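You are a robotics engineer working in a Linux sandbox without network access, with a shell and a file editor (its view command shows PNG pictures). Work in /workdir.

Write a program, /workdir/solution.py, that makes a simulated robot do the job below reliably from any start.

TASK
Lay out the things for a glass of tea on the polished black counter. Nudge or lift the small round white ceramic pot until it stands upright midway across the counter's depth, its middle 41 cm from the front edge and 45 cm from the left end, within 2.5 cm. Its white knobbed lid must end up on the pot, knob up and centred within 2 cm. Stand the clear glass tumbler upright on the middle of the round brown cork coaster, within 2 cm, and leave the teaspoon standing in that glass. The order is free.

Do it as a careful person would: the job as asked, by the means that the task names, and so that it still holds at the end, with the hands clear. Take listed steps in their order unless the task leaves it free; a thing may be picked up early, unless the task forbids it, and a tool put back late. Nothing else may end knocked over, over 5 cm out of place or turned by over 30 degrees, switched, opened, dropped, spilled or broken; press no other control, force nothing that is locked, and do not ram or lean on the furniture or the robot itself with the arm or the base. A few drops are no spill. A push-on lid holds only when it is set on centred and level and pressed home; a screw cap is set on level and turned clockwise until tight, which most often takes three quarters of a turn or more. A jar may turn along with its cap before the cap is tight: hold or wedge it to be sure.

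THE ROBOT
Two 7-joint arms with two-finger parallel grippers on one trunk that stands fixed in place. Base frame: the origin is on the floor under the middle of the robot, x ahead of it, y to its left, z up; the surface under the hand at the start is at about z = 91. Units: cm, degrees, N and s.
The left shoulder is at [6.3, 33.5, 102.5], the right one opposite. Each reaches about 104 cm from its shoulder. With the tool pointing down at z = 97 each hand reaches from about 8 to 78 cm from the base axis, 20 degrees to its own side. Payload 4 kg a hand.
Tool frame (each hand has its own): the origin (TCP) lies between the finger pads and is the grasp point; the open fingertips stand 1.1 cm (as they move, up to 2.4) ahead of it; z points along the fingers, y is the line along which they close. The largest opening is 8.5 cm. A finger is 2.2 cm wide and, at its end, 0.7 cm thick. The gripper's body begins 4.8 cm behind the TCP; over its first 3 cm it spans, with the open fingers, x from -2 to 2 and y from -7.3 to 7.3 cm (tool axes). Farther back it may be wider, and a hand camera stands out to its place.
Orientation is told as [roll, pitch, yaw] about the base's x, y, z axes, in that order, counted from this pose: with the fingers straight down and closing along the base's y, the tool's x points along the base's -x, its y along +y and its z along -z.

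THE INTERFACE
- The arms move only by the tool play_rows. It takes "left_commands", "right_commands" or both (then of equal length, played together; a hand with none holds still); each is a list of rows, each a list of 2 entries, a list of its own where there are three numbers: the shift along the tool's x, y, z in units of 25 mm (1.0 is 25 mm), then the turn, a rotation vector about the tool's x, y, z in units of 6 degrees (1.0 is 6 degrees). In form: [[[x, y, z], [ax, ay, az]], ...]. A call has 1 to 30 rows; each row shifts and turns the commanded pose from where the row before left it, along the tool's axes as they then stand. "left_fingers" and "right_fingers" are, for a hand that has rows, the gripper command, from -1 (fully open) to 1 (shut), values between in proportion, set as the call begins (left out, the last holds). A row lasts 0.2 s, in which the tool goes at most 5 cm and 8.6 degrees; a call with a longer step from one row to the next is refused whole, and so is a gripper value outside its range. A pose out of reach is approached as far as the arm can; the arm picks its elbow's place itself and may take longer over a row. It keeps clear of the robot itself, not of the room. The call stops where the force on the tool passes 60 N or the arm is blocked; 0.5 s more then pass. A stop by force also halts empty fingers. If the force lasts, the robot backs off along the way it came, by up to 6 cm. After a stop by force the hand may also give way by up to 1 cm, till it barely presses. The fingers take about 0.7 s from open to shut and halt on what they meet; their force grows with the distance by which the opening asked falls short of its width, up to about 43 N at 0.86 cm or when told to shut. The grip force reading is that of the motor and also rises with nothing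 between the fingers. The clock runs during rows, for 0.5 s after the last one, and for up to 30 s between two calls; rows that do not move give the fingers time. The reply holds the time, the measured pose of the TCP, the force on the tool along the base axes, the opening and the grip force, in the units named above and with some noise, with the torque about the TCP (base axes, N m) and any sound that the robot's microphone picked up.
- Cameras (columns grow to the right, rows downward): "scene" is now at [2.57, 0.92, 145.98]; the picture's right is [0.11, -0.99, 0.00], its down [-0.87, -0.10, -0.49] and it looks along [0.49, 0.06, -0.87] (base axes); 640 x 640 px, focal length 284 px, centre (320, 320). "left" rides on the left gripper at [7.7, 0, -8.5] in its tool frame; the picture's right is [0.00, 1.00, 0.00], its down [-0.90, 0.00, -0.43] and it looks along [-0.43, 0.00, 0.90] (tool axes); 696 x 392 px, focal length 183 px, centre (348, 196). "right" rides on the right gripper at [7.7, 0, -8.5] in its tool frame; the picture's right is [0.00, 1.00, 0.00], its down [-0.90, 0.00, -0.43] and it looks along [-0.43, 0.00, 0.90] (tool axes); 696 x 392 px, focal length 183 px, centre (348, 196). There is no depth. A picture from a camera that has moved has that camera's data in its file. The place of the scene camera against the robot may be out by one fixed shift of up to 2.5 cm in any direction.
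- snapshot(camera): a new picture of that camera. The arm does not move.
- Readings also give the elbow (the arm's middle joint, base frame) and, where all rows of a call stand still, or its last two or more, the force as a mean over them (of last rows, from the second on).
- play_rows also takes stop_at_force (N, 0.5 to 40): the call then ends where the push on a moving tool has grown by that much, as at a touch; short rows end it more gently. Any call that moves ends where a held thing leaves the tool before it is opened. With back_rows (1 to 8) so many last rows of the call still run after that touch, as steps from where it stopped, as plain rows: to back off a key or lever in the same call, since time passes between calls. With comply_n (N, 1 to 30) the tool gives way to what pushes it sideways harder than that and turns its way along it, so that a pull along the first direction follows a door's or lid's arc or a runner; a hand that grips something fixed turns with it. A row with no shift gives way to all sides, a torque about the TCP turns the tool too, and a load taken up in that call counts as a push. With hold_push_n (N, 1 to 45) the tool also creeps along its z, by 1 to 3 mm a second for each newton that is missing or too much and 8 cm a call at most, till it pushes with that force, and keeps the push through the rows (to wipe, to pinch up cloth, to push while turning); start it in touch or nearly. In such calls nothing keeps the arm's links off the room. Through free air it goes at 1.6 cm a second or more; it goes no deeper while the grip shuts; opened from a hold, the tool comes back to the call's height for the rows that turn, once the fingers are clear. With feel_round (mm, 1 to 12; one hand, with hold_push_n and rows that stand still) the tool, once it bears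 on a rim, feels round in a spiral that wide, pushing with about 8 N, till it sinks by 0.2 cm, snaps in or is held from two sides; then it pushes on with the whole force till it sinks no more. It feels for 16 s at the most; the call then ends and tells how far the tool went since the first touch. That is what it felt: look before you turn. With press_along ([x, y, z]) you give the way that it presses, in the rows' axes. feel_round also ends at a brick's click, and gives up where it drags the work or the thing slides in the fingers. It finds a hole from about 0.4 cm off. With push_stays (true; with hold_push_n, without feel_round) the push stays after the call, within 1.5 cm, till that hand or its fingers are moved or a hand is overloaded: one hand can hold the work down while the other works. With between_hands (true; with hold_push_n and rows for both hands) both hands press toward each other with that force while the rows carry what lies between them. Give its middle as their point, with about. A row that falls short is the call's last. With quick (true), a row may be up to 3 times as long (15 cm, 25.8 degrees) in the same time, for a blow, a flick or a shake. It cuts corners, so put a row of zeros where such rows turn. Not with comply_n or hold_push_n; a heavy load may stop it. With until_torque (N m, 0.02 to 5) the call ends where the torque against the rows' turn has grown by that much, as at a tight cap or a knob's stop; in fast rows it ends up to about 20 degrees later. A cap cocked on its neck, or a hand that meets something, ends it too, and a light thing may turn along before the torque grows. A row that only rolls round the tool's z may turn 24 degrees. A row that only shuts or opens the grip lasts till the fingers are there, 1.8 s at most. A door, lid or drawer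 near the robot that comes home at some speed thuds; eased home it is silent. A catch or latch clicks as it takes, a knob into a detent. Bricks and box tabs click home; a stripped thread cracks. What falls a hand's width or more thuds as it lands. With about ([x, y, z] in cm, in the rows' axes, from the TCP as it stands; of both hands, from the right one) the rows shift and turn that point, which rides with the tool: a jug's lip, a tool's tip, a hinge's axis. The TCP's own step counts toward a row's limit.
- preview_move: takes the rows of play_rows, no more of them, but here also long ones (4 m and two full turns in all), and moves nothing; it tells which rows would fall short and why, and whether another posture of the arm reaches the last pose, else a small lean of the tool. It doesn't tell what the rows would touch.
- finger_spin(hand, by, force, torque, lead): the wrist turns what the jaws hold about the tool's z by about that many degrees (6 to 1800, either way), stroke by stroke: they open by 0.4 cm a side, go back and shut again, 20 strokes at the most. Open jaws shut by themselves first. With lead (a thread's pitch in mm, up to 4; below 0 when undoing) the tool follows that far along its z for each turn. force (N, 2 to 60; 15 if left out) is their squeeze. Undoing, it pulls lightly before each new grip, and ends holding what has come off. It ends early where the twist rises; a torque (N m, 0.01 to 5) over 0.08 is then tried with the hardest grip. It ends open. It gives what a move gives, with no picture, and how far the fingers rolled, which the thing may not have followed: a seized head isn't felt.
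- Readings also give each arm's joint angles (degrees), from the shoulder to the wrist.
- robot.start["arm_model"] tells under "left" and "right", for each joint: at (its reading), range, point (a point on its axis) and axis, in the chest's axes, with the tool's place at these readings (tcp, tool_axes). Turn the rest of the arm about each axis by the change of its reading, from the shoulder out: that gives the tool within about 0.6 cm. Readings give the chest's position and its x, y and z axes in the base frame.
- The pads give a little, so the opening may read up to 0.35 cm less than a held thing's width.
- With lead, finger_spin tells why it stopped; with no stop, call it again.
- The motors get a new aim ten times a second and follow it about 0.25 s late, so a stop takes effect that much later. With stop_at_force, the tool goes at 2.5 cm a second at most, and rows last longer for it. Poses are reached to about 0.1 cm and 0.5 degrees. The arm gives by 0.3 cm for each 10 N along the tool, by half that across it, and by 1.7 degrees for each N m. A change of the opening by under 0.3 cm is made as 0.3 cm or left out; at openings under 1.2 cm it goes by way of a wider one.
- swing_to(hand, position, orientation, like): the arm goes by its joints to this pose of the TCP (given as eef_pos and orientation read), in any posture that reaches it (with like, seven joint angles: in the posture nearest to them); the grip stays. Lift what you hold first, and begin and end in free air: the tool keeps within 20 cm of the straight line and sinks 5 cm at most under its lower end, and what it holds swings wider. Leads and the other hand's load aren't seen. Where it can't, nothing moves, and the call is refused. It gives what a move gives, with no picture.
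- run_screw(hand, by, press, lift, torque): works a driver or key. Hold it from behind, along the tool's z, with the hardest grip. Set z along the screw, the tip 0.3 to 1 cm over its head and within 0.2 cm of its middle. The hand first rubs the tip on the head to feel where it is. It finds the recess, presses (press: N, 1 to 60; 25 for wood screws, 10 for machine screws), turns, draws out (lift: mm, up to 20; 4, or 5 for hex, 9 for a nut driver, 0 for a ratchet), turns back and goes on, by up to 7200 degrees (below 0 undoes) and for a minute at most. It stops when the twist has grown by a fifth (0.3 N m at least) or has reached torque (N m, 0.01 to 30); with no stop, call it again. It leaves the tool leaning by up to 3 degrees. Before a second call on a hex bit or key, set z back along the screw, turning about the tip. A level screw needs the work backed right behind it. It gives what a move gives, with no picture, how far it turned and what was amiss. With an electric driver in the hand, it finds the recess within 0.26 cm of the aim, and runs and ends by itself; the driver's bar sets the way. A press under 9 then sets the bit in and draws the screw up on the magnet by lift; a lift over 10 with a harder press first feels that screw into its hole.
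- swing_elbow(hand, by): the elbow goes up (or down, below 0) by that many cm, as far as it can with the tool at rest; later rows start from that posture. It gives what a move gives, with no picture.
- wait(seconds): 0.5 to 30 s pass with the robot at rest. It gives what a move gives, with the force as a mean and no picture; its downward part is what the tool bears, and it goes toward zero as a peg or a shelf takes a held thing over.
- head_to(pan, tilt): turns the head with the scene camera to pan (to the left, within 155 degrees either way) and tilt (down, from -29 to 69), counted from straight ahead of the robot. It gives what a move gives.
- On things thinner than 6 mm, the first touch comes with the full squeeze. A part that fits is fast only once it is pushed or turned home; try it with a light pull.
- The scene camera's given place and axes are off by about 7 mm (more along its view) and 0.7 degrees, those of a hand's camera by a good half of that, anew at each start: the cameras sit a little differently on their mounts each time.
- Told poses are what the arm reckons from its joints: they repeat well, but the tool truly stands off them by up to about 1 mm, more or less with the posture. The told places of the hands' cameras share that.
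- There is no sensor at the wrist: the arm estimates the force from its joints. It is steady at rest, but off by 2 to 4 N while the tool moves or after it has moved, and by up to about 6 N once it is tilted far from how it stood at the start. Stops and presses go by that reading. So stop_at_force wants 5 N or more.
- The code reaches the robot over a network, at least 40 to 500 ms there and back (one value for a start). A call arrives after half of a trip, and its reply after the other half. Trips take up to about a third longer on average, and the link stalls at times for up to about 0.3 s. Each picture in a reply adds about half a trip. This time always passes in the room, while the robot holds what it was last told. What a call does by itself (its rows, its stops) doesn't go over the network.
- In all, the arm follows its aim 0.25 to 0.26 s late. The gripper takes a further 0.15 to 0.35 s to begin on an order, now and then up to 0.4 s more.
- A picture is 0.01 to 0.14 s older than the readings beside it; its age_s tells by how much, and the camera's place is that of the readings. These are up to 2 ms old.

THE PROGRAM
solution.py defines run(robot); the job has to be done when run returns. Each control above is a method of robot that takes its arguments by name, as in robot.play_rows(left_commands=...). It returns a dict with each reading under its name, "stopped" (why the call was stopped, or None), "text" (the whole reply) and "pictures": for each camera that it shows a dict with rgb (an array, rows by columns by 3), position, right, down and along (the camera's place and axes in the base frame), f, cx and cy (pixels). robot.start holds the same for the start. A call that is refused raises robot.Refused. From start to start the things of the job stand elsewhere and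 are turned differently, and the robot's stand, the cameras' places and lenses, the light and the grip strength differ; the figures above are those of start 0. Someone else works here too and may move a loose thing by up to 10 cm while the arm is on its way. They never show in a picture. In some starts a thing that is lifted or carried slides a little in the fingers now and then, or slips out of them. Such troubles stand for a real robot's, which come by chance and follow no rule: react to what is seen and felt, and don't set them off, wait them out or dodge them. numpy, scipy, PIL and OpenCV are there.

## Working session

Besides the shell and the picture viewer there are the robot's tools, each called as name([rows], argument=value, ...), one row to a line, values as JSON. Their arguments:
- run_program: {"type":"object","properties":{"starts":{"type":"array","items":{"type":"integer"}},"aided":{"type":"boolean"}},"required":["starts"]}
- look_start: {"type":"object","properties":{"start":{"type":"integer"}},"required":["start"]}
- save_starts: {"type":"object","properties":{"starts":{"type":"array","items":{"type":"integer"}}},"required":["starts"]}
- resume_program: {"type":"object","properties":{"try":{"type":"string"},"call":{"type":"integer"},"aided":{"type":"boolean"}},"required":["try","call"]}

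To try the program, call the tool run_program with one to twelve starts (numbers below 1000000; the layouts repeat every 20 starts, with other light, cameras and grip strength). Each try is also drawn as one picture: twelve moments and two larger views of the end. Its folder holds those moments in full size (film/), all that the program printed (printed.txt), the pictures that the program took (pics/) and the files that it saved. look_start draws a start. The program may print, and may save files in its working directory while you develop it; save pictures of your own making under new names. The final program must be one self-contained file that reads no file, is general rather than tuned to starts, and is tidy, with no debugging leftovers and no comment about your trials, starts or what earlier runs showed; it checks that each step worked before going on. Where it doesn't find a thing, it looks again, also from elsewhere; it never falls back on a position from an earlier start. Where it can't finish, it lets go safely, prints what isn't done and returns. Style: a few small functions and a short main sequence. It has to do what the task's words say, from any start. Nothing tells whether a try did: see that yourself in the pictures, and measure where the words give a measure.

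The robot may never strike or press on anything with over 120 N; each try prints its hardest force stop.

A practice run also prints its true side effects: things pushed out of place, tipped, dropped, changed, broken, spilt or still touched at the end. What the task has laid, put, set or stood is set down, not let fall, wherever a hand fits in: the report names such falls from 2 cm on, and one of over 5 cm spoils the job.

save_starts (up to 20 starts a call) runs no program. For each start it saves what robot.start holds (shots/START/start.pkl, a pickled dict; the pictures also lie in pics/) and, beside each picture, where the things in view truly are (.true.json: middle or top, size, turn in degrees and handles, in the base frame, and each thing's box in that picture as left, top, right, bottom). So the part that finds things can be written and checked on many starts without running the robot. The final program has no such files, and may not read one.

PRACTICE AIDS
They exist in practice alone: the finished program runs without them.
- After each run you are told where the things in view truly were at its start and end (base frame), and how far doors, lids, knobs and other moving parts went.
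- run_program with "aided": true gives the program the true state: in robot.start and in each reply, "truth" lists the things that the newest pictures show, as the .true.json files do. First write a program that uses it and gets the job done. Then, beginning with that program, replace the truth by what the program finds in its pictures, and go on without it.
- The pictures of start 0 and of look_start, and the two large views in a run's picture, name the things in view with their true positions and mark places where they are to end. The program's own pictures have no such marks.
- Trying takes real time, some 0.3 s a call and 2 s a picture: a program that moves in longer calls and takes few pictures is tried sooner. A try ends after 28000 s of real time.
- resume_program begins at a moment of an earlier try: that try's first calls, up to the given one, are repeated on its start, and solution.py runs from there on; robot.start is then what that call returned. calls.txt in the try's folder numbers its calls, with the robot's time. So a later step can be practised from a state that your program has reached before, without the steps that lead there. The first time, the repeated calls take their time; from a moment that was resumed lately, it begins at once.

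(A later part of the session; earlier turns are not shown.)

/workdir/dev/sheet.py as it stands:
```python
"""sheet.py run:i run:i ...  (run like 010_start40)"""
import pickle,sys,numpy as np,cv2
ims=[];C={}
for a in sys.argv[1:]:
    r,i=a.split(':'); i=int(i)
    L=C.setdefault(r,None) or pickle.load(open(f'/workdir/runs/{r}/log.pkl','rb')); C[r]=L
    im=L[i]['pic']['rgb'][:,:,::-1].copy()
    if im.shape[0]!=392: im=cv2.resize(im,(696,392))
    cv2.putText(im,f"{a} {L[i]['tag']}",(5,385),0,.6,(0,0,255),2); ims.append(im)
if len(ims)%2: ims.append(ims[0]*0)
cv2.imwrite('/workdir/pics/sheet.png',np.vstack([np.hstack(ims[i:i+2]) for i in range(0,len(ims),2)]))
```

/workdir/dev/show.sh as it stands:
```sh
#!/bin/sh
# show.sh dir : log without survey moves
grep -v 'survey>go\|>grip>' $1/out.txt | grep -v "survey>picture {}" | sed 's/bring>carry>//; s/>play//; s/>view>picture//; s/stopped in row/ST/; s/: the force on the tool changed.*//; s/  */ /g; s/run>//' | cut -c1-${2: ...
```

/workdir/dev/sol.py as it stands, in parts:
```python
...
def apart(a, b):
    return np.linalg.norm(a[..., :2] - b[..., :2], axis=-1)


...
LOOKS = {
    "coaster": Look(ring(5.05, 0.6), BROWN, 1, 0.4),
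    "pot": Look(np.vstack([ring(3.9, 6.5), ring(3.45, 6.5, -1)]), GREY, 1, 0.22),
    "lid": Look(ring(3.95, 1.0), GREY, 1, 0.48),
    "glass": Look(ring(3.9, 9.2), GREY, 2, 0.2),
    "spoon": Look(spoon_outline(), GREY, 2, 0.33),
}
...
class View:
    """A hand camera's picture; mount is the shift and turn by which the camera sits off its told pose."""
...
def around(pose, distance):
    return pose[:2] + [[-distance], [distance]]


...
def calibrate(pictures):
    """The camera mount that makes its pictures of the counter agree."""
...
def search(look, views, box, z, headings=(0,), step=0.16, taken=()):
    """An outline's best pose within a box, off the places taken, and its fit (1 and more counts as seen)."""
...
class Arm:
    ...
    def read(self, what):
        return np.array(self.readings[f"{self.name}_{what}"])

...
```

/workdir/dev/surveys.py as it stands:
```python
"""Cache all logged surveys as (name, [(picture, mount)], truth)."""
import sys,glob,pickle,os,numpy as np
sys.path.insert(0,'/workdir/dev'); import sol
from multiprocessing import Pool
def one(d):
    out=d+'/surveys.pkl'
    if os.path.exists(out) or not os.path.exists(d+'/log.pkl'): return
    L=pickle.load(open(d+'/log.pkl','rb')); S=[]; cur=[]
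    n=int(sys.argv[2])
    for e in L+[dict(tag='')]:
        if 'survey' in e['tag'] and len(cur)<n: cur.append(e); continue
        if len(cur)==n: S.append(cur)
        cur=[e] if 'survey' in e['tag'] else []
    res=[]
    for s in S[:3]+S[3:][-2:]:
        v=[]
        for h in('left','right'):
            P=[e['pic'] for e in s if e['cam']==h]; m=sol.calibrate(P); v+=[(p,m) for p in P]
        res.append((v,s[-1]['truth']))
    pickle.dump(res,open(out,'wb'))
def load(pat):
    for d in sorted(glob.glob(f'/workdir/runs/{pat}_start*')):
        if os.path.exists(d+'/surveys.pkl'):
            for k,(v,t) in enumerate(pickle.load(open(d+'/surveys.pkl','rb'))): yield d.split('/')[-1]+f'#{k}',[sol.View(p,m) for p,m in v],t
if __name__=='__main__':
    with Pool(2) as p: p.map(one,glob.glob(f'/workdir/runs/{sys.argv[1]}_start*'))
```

```bash
cd /workdir; dev/show.sh runs/013_start46 230 | grep 'find spoon\|confirm\|spoon.: \|plan' | sed "s/{' bowl.*'spoon/{spoon/; s/set_aside>carry>//; s/ 0\. 0\. 0\. *\]/]/g" | cut -c1-130 | head -64
```

```text
 pic 3 l survey>picture {spoon': ([39.9, 7.9, 91.8], 0)}
 find spoon [40.04 7.88 91. 24. 0. ] 1.81 0.58
 plan spoon None 6.2 right (0, -15) [40. 7.9 91. 24. 0. ] [38.2 10. 91. 30. 0. ]
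 confirm spoon [39.76 7.85 91. 24. 0. ] [-0.28 -0.03] 1.09
 pic 14 r set_aside>carry {'spoon': ([38.4, 10.1, 91.8], 0)}
 confirm spoon [38.25 9.99 91. 30. 0. ] [ 0.01 -0.01] 0.99
 find spoon [38.38 10.05 91. 32. 0. ] 1.51 0.59
 plan spoon None 5.1 right (0, -15) [38.4 10.1 91. 32. 0. ] [ 41.2 -20. 91. 345. 0. ]
 confirm spoon [38.3 10.05 91. 29. 0. ] [-0.08 -0.01 0. -3. 0. ] 1.0
 plan spoon None 4.1 right (0, 0) [38.4 10.1 91. 32. 0. ] [ 41.2 -20. 91. 60. 0. ]
 confirm spoon [38.34 10.01 91. 29. 0. ] [-0.04 -0.05 0. -3. 0. ] 1.02
 pic 27 r set_aside>carry {'spoon': ([41.2, -20.0, 91.8], 5)}
 confirm spoon [ 41.24 -19.87 91. 60. 0. ] [0.05 0.13] 1.23
 plan spoon None 6.5 right (0, -15) [ 41.2 -20. 91. 61. 0. ] [ 44.2 -20. 91. 45. 0. ]
 confirm spoon [ 41.22 -19.93 91. 61. 0. ] [0.06 0.11] 1.37
 pic 29 r set_aside>carry {'spoon': ([44.3, -19.9, 91.8], 5)}
 confirm spoon [ 44.26 -19.92 91. 45. 0. ] [0.07 0.08] 1.25
 plan spoon None 8.7 right (0, -15) [ 44.2 -20. 91. 46. 0. ] [38.2 10. 91. 30. 0. ]
 confirm spoon [ 44.14 -20.02 91. 46. 0. ] [-0.03 -0.03] 1.23
 pic 31 r set_aside>carry {'spoon': ([38.3, 10.3, 91.8], 0)}
 confirm spoon [38.24 10.2 91. 30. 0. ] [0.06 0.2] 1.24
 plan spoon None 4.2 left (0, 0) [38.2 10.2 91. 30. 0. ] [ 41.2 -20. 91. 300. 0. ]
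 confirm spoon [29.84 0.64 91. 36. 0. ] [-8.38 -9.57 0. 6. 0. ] 1.14
 find spoon [38.31 10.19 91. 32. 0. ] 1.69 0.64
 plan spoon None 6.0 right (0, -15) [38.3 10.2 91. 32. 0. ] [ 41.2 -20. 91. 0. 0. ]
 pic 43 r pick {'spoon': ([40.5, 5.0, 91.8], 18)}
 confirm spoon [40.55 4.88 91. 26. 0. ] [ 2.24 -5.31 0. -6. 0. ] 1.17
 plan spoon None 4.7 right (0, -15) [38.3 10.2 91. 32. 0. ] [ 41.2 -20. 91. 45. 0. ]
 pic 44 r pick {'spoon': ([41.2, 3.6, 91.8], 18)}
 confirm spoon [41.11 3.48 91. 29. 0. ] [ 2.8 -6.7 0. -3. 0. ] 1.25
 find spoon [41.26 3.62 91. 32. 0. ] 1.17 0.57
 plan spoon None 7.5 right (0, 0) [41.3 3.6 91. 32. 0. ] [53.1 7. 91. 75. 0. ]
 confirm spoon [41.26 3.54 91. 32. 0. ] [ 0. -0.08] 1.21
 find spoon [41.25 3.58 91. 32. 0. ] 1.28 0.59
 plan spoon None 10.4 left (0, -15) [41.3 3.6 91. 32. 0. ] [ 38.2 7. 91. 315. 0. ]
 confirm spoon [33.1 1.25 91. 23. 0. ] [-8.15 -2.34 0. -9. 0. ] 1.03
 find spoon [41.26 3.65 91. 32. 0. ] 1.23 0.52
 plan spoon None 5.4 right (0, -15) [41.3 3.6 91. 32. 0. ] [ 41.2 -20. 91. 0. 0. ]
 confirm spoon [33.39 2.07 91. 23. 0. ] [-7.86 -1.58 0. -9. 0. ] 1.01
 find spoon [41.23 3.58 91. 32. 0. ] 1.3 0.54
 plan spoon None 7.8 right (0, 0) [41.2 3.6 91. 32. 0. ] [ 38.2 -20. 91. 345. 0. ]
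 confirm spoon [41.19 3.56 91. 32. 0. ] [-0.04 -0.02] 1.29
 find spoon [41.25 3.63 91. 32. 0. ] 1.24 0.61
 plan spoon None 10.2 right (0, -15) [41.2 3.6 91. 32. 0. ] [ 41.2 -20. 91. 0. 0. ]
 confirm spoon [32.67 1.56 91. 23. 0. ] [-8.57 -2.07 0. -9. 0. ] 1.02
 find spoon [41.23 3.62 91. 32. 0. ] 1.19 0.57
 plan spoon None 5.5 right (0, -15) [41.2 3.6 91. 32. 0. ] [38.2 10. 91. 30. 0. ]
 confirm spoon [41.07 3.58 91. 32. 0. ] [-0.16 -0.04] 1.01
 pic 111 r set_aside>carry {'spoon': ([37.5, 11.1, 91.8], 13)}
 confirm spoon [32.21 3.38 91. 36. 0. ] [-5.97 -6.62 0. 6. 0. ] 0.95
 plan spoon None 4.3 right (0, 0) [38.2 10. 91. 30. 0. ] [38.2 10. 91. 15. 0. ]
 confirm spoon [34.01 5.29 91. 42. 0. ] [-4.17 -4.71 0. 12. 0. ] 1.01
 find spoon [37.57 11.17 91. 56. 0. ] 1.36 0.6
```

```bash
cd /workdir; for s in 42 50 51; do echo == $s; dev/show.sh runs/013_start$s 230 | grep 'find spoon\|confirm\|pic.*\(pick\|view\|spoon\)' | sed "s/{' bowl.*'spoon/{spoon/; s/set_aside>carry>//; s/ 0\. 0\. 0\. *\]/]/g" | cut -c1-130 | grep -B2 'confirm.*\( 0\.[0-9]*$\|\[ *-\?[1-9]\.[0-9]* .*\] [0-9.]*$\| -\?[1-9]\.[0-9]* *\] [0-9.]*$\)'; done
```

```text
== 42
 confirm spoon [ 43.16 -17.03 91. 207. 0. ] [-0.1 -0.01] 1.01
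 pic 39 r set_aside>carry {'spoon': ([46.4, -13.9, 91.8], 13)}
 confirm spoon [ 46.25 -14.08 91. 192. 0. ] [ 0.02 -0.08 0. -3. 0. ] 0.94
== 50
 confirm spoon [ 49.25 -20.03 91. 195. 0. ] [-0.15 -0.03] 1.07
 pic 39 r set_aside>carry {'spoon': ([55.6, -19.9, 91.8], 5)}
 confirm spoon [ 55.59 -20.03 91. 195. 0. ] [ 0.31 -0.03] 0.87
--
 confirm spoon [ 55.23 -20.04 91. 196. 0. ] [-0.12 -0.02] 1.16
 pic 57 r set_aside>carry {'spoon': ([44.9, -21.7, 91.8], 13)}
 confirm spoon [ 33.28 -20.02 91. 198. 0. ] [-10. -0.02 0. -12. 0. ] 0.83
== 51
 confirm spoon [ 40.57 -19.15 91. 5. 0. ] [ 0.03 -0.06 0. -3. 0. ] 1.06
 pic 41 r set_aside>carry {'spoon': ([41.0, -20.6, 91.8], 18)}
 confirm spoon [ 41.04 -20.44 91. -3. 0. ] [-0.19 -0.44 0. -3. 0. ] 0.97
--
 confirm spoon [ 38.12 -19.91 91. 3. 0. ] [-0.06 0.09 0. 3. 0. ] 1.22
 pic 54 l pick {}
 confirm spoon [ 31.43 -22.73 91. 14. 0. ] [-6.58 -2.8 0. 12. 0. ] 1.22
```

```bash
cd /workdir; grep 'pic.*pick' runs/013_start46/out.txt | cut -c1-40 | tr '\n' ';' | sed 's/set_aside>carry>pick>view>picture//g; s/set_aside>carry>pick>view>*p*i*//g'; python3 dev/sheet.py 013_start46:13 013_start46:32 013_start46:43 013_start46:66 013_start51:54 013_start50:39
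```

```text
  pic 13 r c;  pic 25 r c;  pic 26 r c;  pic 28 r c;  pic 30 r c;  pic 32 l c;  pic 43 r c;  pic 44 r c;  pic 55 r c;  pic 66 l c;  pic 77 r c;  pic 88 r c;  pic 99 r c;  pic 110 r ;  pic 112 r ;
```

View /workdir/pics/sheet.png

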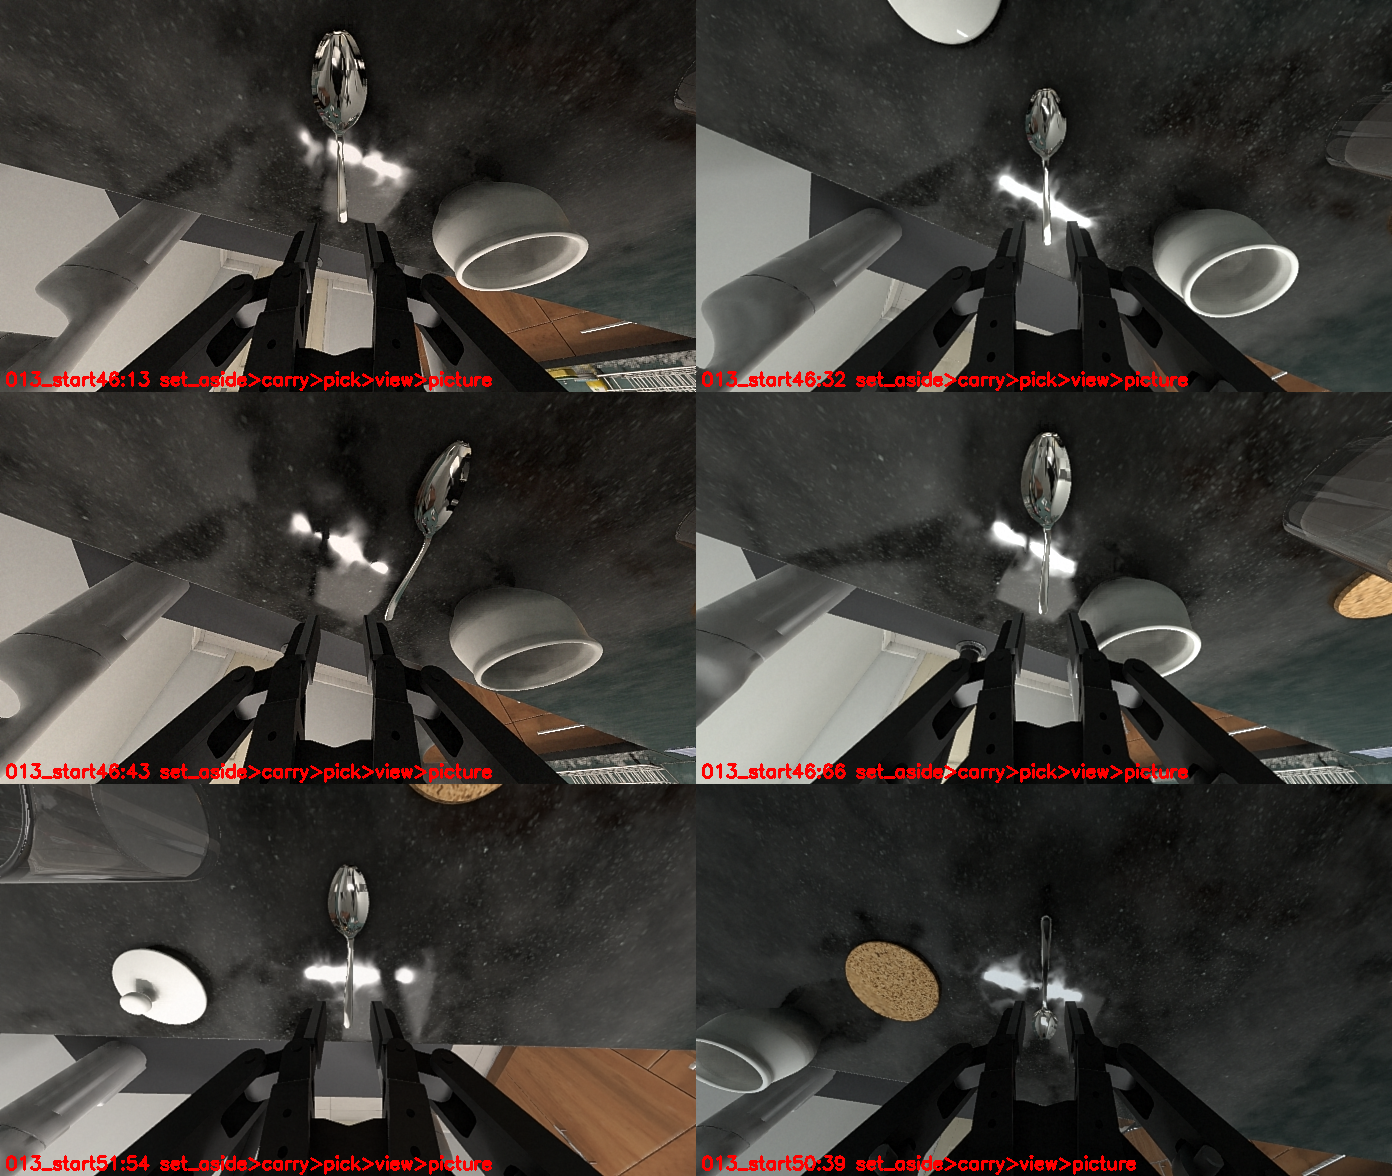

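```bash
cd /workdir; dev/show.sh runs/013_start46 230 | grep -B6 'not gripped' | sed 's/set_aside>carry>//' | cut -c1-150; grep -A12 'pic 55 ' runs/013_start46/out.txt | grep 'grip>' | cut -c1-200;  grep -A12 'pic 88 ' runs/013_start46/out.txt | grep 'grip>' | cut -c1-200; grep -o "pic [0-9]* .*' bowl': ([^)]*)" runs/013_start46/out.txt | cut -c1-120
```

```text
 find pot [40.22 -5.73 91. 0. 0. ] 2.54 1.12 4.27
 find lid [47.27 22.57 91. 0. 0. ] 2.22
 find glass [ 55.88 -11.11 91. 0. 0. ] 2.1 0.55
 find spoon [37.57 11.17 91. 56. 0. ] 1.36 0.6
((-3.2, 0, -0.6), 15) ['the spoon is not seen where it', 'ok', 'the spoon is not seen where it', 'the spoon is not seen where it', 'the spoon is not s
((-1.8, 0, -0.8), 15) ['the spoon is not seen where it', 'ok', 'the spoon is not seen where it', 'the spoon is not seen where it', 'the spoon is not s
((-1.8, 0, -0.8), 0) ['ok', 'the spoon is not seen where it', 'the spoon was not gripped', 'the spoon was not gripped', 'the spoon is not seen where i
  [376] r set_aside>carry>pick>let_go>grip>play n=5 p=[39.71, 2.68, 95.35] q67=[66.0, -21.9] ely=-21.19 F=[0.3, 0.1, 1.2] o=2.96 
  [384] l survey>grip>play n=5 p=[42.59, 24.22, 117.97] q67=[99.2, 90.8] ely=29.59 F=[-0.3, 0.1, -1.7] o=8.5 
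  [556] r set_aside>carry>pick>let_go>grip>play n=5 p=[39.73, 2.66, 95.26] q67=[66.5, -22.4] ely=-21.0 F=[-0.4, 0.2, 0.5] o=3.04 
  [564] l survey>grip>play n=5 p=[40.12, 26.25, 118.05] q67=[98.7, 94.4] ely=28.62 F=[0.1, 0.8, -1.2] o=8.5 
pic 3 l survey>picture {' bowl': ([40.4, -5.4, 94.2], 0)
pic 89 l survey>picture {' bowl': ([40.3, -5.7, 94.2], 0)
```

```bash
cd /workdir; cat > dev/t_close.py <<'E'
import sys,glob,pickle; sys.path.insert(0,'/workdir/dev')
import surveys, sol, numpy as np
from sol import *
import os
if not os.path.exists('dev/close.pkl'):
  out=[]
  for d in sorted(glob.glob('runs/01[023]_start*')):
    L=pickle.load(open(d+'/log.pkl','rb')); n=8 if '010' in d else 10
    S=[e for e in L if 'survey' in e['tag']][:n]; M={h:calibrate([e['pic'] for e in S if e['cam']==h]) for h in('left','right')}
    txt=open(d+'/out.txt').read().splitlines()
    for i,l in enumerate(txt[:-1]):
        if l.startswith('  pic') and txt[i+1].startswith('  confirm'):
            k=int(l.split()[1]); out.append((d[5:]+':%d'%k,txt[i+1].split()[1],L[k]['tag'],L[k]['pic'],M[L[k]['cam']],L[k]['truth']))
  pickle.dump(out,open('dev/close.pkl','wb'))
D=pickle.load(open('dev/close.pkl','rb'))
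NAME={'pot':'sugar bowl','lid':'sugar bowl lid','glass':'tumbler','coaster':'coaster','spoon':'teaspoon'}
H={'pot':3.2,'lid':1.8,'glass':4.6,'coaster':.3,'spoon':.8}
rng=np.random.default_rng(0)
for name in sys.argv[1:]:
  for step in(0.12,0.16,0.2):
    pos=[];neg=[]
    for tag,n,t,p,m,T in D:
        if n!=name or name=='glass' and 'place' in t and '010' in tag: continue
        t=T[NAME[n]]; c=np.r_[t['centre'][:2],t['centre'][2]-H[n],t['yaw'] if n=='spoon' else 0,0]; v=View(p,m)
        turns=np.arange(-4,5)*3 if n=='spoon' else np.zeros(1)
        new,fit=search(LOOKS[n],[v],around(c,3.5),c[2],c[3]+turns,step); pos.append((round(float(fit),2),round(float(apart(new,c)),2),tag))
        for k in range(4):
            a=rng.uniform(0,6.28); e=c+np.r_[np.cos(a),np.sin(a),0,0,0]*rng.uniform(3,8)
            new,fit=search(LOOKS[n],[v],around(e,3.5),c[2],c[3]+turns,step)
            neg.append(round(float(fit),2) if apart(new,e)<1.5 else 0)
    print(name,step,len(pos),[p[0] for p in sorted(pos)[:6]],np.median([p[0] for p in pos]),'err',sorted((p[1],p[2]) for p in pos)[-2:],'false',sorted(neg)[-8:],len(neg))
E
export OMP_NUM_THREADS=1; python3 dev/t_close.py spoon glass coaster lid pot
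```

```text
spoon 0.12 187 [0.87, 0.88, 0.92, 0.94, 0.96, 0.97] 1.4 err [(1.89, '010_start42:38'), (2.1, '010_start42:29')] false [0.89, 0.9, 0.9, 0.91, 0.98, 0.98, 1.0, 1.03] 748
spoon 0.16 187 [0.81, 0.82, 0.85, 0.87, 0.88, 0.89] 1.35 err [(1.77, '010_start42:38'), (2.05, '010_start42:29')] false [0.66, 0.71, 0.71, 0.72, 0.83, 0.88, 0.95, 1.14] 748
spoon 0.2 187 [0.74, 0.76, 0.76, 0.78, 0.79, 0.83] 1.28 err [(1.55, '010_start42:38'), (2.0, '010_start42:29')] false [0.69, 0.69, 0.7, 0.78, 0.79, 0.96, 0.98, 1.01] 748
glass 0.12 56 [1.28, 1.62, 1.62, 1.7, 1.71, 1.74] 1.9849999999999999 err [(0.44, '012_start53:13'), (2.21, '012_start57:33')] false [0.58, 0.59, 0.62, 0.64, 0.68, 0.79, 0.81, 0.99] 224
glass 0.16 56 [1.01, 1.2, 1.27, 1.28, 1.35, 1.37] 1.6549999999999998 err [(2.23, '012_start57:33'), (2.52, '012_start58:24')] false [0.63, 0.63, 0.64, 0.65, 0.78, 0.88, 0.96, 0.98] 224
glass 0.2 56 [0.75, 0.93, 0.95, 0.99, 1.0, 1.01] 1.295 err [(3.26, '010_start49:13'), (3.5, '012_start52:13')] false [0.6, 0.61, 0.61, 0.62, 0.66, 0.75, 0.79, 1.0] 224
coaster 0.12 21 [1.19, 1.24, 1.26, 1.3, 1.32, 1.33] 1.39 err [(0.23, '012_start53:25'), (0.25, '010_start46:12')] false [0, 0, 0.25, 0.32, 0.35, 0.35, 0.36, 0.44] 84
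coaster 0.16 21 [1.2, 1.22, 1.22, 1.29, 1.32, 1.32] 1.45 err [(0.28, '010_start46:12'), (0.29, '010_start43:12')] false [0, 0, 0, 0, 0, 0.29, 0.45, 0.53] 84
coaster 0.2 21 [1.18, 1.21, 1.23, 1.28, 1.3, 1.31] 1.45 err [(0.31, '010_start46:12'), (0.34, '010_start43:12')] false [0, 0.35, 0.35, 0.37, 0.4, 0.41, 0.5, 0.57] 84
lid 0.12 40 [1.18, 1.21, 1.24, 1.25, 1.26, 1.27] 1.635 err [(0.22, '012_start50:20'), (0.26, '010_start44:18')] false [0, 0.32, 0.35, 0.42, 0.43, 0.64, 0.66, 0.67] 160
lid 0.16 40 [1.15, 1.18, 1.19, 1.19, 1.2, 1.24] 1.545 err [(0.22, '012_start50:20'), (0.27, '010_start44:18')] false [0.37, 0.37, 0.45, 0.52, 0.54, 0.56, 0.65, 0.65] 160
lid 0.2 40 [1.16, 1.18, 1.18, 1.19, 1.23, 1.25] 1.55 err [(0.21, '012_start50:20'), (0.27, '010_start44:18')] false [0, 0, 0.25, 0.34, 0.53, 0.58, 0.67, 0.68] 160
pot 0.12 65 [2.16, 2.25, 2.25, 2.26, 2.27, 2.29] 2.71 err [(0.36, '012_start52:16'), (1.09, '010_start41:14')] false [0.58, 0.58, 0.58, 0.63, 0.67, 0.72, 0.72, 0.77] 260
pot 0.16 65 [1.89, 1.9, 1.9, 1.93, 2.05, 2.06] 2.33 err [(0.41, '012_start52:16'), (1.08, '010_start41:14')] false [0.58, 0.59, 0.59, 0.6, 0.64, 0.65, 0.65, 0.75] 260
pot 0.2 65 [1.71, 1.77, 1.78, 1.81, 1.84, 1.84] 2.07 err [(0.5, '012_start52:16'), (1.06, '010_start41:14')] false [0.6, 0.61, 0.62, 0.62, 0.64, 0.66, 0.76, 0.8] 260
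```

```bash
cd /workdir; grep -A2 'pic 33 ' runs/012_start57/out.txt | cut -c1-220; grep -A2 'pic 29 \|pic 38 ' runs/010_start42/out.txt | cut -c1-200; grep -o "pic [0-9]* .*'spoon': ([^)]*)" runs/010_start42/out.txt | sed 's/ . .*{/ /' | sed -n 2,5p;  python3 dev/sheet.py 012_start57:33 010_start42:29 010_start42:38 012_start58:24
```

```text
  pic 33 l bring>carry>place>view>picture {'spoon': ([52.4, -20.0, 110.5], 50)}
  confirm glass [ 61.73 -29.15  91.6   30.     0.  ] [0.15 0.1  0.   0.   0.  ] 1.96
  fine [ 61.68 -29.03  91.6   30.     0.  ]
  pic 29 l bring>carry>pick>view>picture {'spoon': ([43.8, 15.4, 91.8], 18)}
  confirm spoon [ 42.08  14.35  91.   208.     0.  ] [-1.86 -9.39  0.   12.    0.  ] 1.2
Looking again: the spoon is not seen where it should be
--
  pic 38 l bring>carry>pick>view>picture {}
  confirm spoon [ 42.62  14.8   91.   208.     0.  ] [-1.05 -0.49  0.    0.    0.  ] 1.05
  fine [ 42.74  14.86  91.   208.     0.  ]
pic 20 'spoon': ([63.9, -12.3, 110.3], 75)
pic 21 'spoon': ([44.0, 23.8, 91.8], 13)
pic 29 'spoon': ([43.8, 15.4, 91.8], 18)
pic 39 'spoon': ([44.4, 15.0, 91.8], 13)
```

View /workdir/pics/sheet.png

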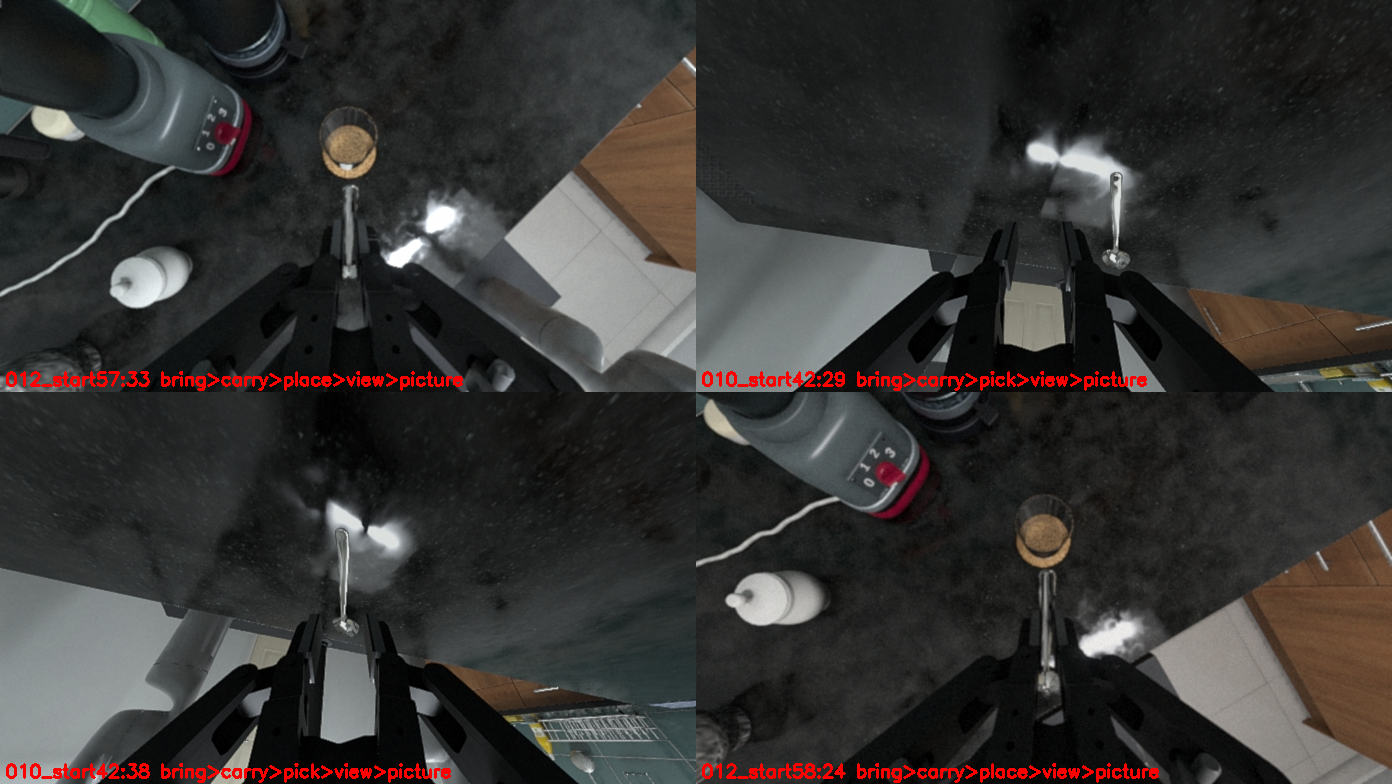

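```bash
cd /workdir; sed -i 's/for step in(0.12,0.16,0.2):/for step in(0.12,0.1):/; s/around(c,3.5)/around(c+np.r_[rng.normal(size=2)*.2,0,0,0],1.3)/; s/around(e,3.5)/around(e,1.3)/; s/ if apart(new,e)<1.5 else 0//; s/sorted(neg)\[-8:\],len(neg)/sorted(neg)[-3:],np.mean(np.array(neg)>1).round(3)/' dev/t_close.py; sed -i 's/spoon_outline(), GREY, 2, 0.33/spoon_outline(), GREY, 2, 0.28/' dev/sol.py; export OMP_NUM_THREADS=1; python3 dev/t_close.py spoon glass coaster lid pot
```

```text
spoon 0.12 187 [1.02, 1.07, 1.1, 1.11, 1.13, 1.14] 1.65 err [(0.84, '010_start40:47'), (0.88, '010_start42:29')] false [1.18, 1.19, 1.23] 0.039
spoon 0.1 187 [1.03, 1.05, 1.08, 1.11, 1.11, 1.14] 1.66 err [(0.82, '010_start42:29'), (0.85, '010_start40:47')] false [1.2, 1.22, 1.27] 0.032
glass 0.12 56 [1.3, 1.63, 1.64, 1.69, 1.72, 1.73] 2.005 err [(0.23, '012_start57:33'), (0.42, '012_start53:13')] false [1.05, 1.05, 1.26] 0.013
glass 0.1 56 [1.43, 1.77, 1.82, 1.85, 1.87, 1.89] 2.14 err [(0.22, '012_start57:26'), (0.44, '012_start53:13')] false [0.87, 0.94, 1.03] 0.004
coaster 0.12 21 [1.19, 1.23, 1.26, 1.3, 1.32, 1.33] 1.4 err [(0.22, '010_start41:12'), (0.25, '010_start46:12')] false [0.54, 0.55, 0.63] 0.0
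coaster 0.1 21 [1.22, 1.26, 1.27, 1.3, 1.33, 1.36] 1.43 err [(0.25, '010_start41:12'), (0.25, '010_start46:12')] false [0.52, 0.58, 0.62] 0.0
lid 0.12 40 [1.2, 1.23, 1.23, 1.24, 1.26, 1.29] 1.645 err [(0.22, '012_start50:20'), (0.26, '010_start44:18')] false [0.58, 0.59, 0.69] 0.0
lid 0.1 40 [1.22, 1.23, 1.24, 1.25, 1.26, 1.26] 1.66 err [(0.22, '012_start50:20'), (0.26, '010_start44:18')] false [0.58, 0.63, 0.65] 0.0
pot 0.12 65 [1.89, 2.13, 2.2, 2.24, 2.25, 2.28] 2.72 err [(0.36, '012_start52:16'), (0.94, '010_start41:14')] false [0.7, 0.7, 0.72] 0.0
pot 0.1 65 [2.27, 2.32, 2.35, 2.38, 2.4, 2.41] 2.86 err [(0.33, '012_start52:16'), (1.09, '010_start41:14')] false [0.73, 0.77, 0.77] 0.0
```

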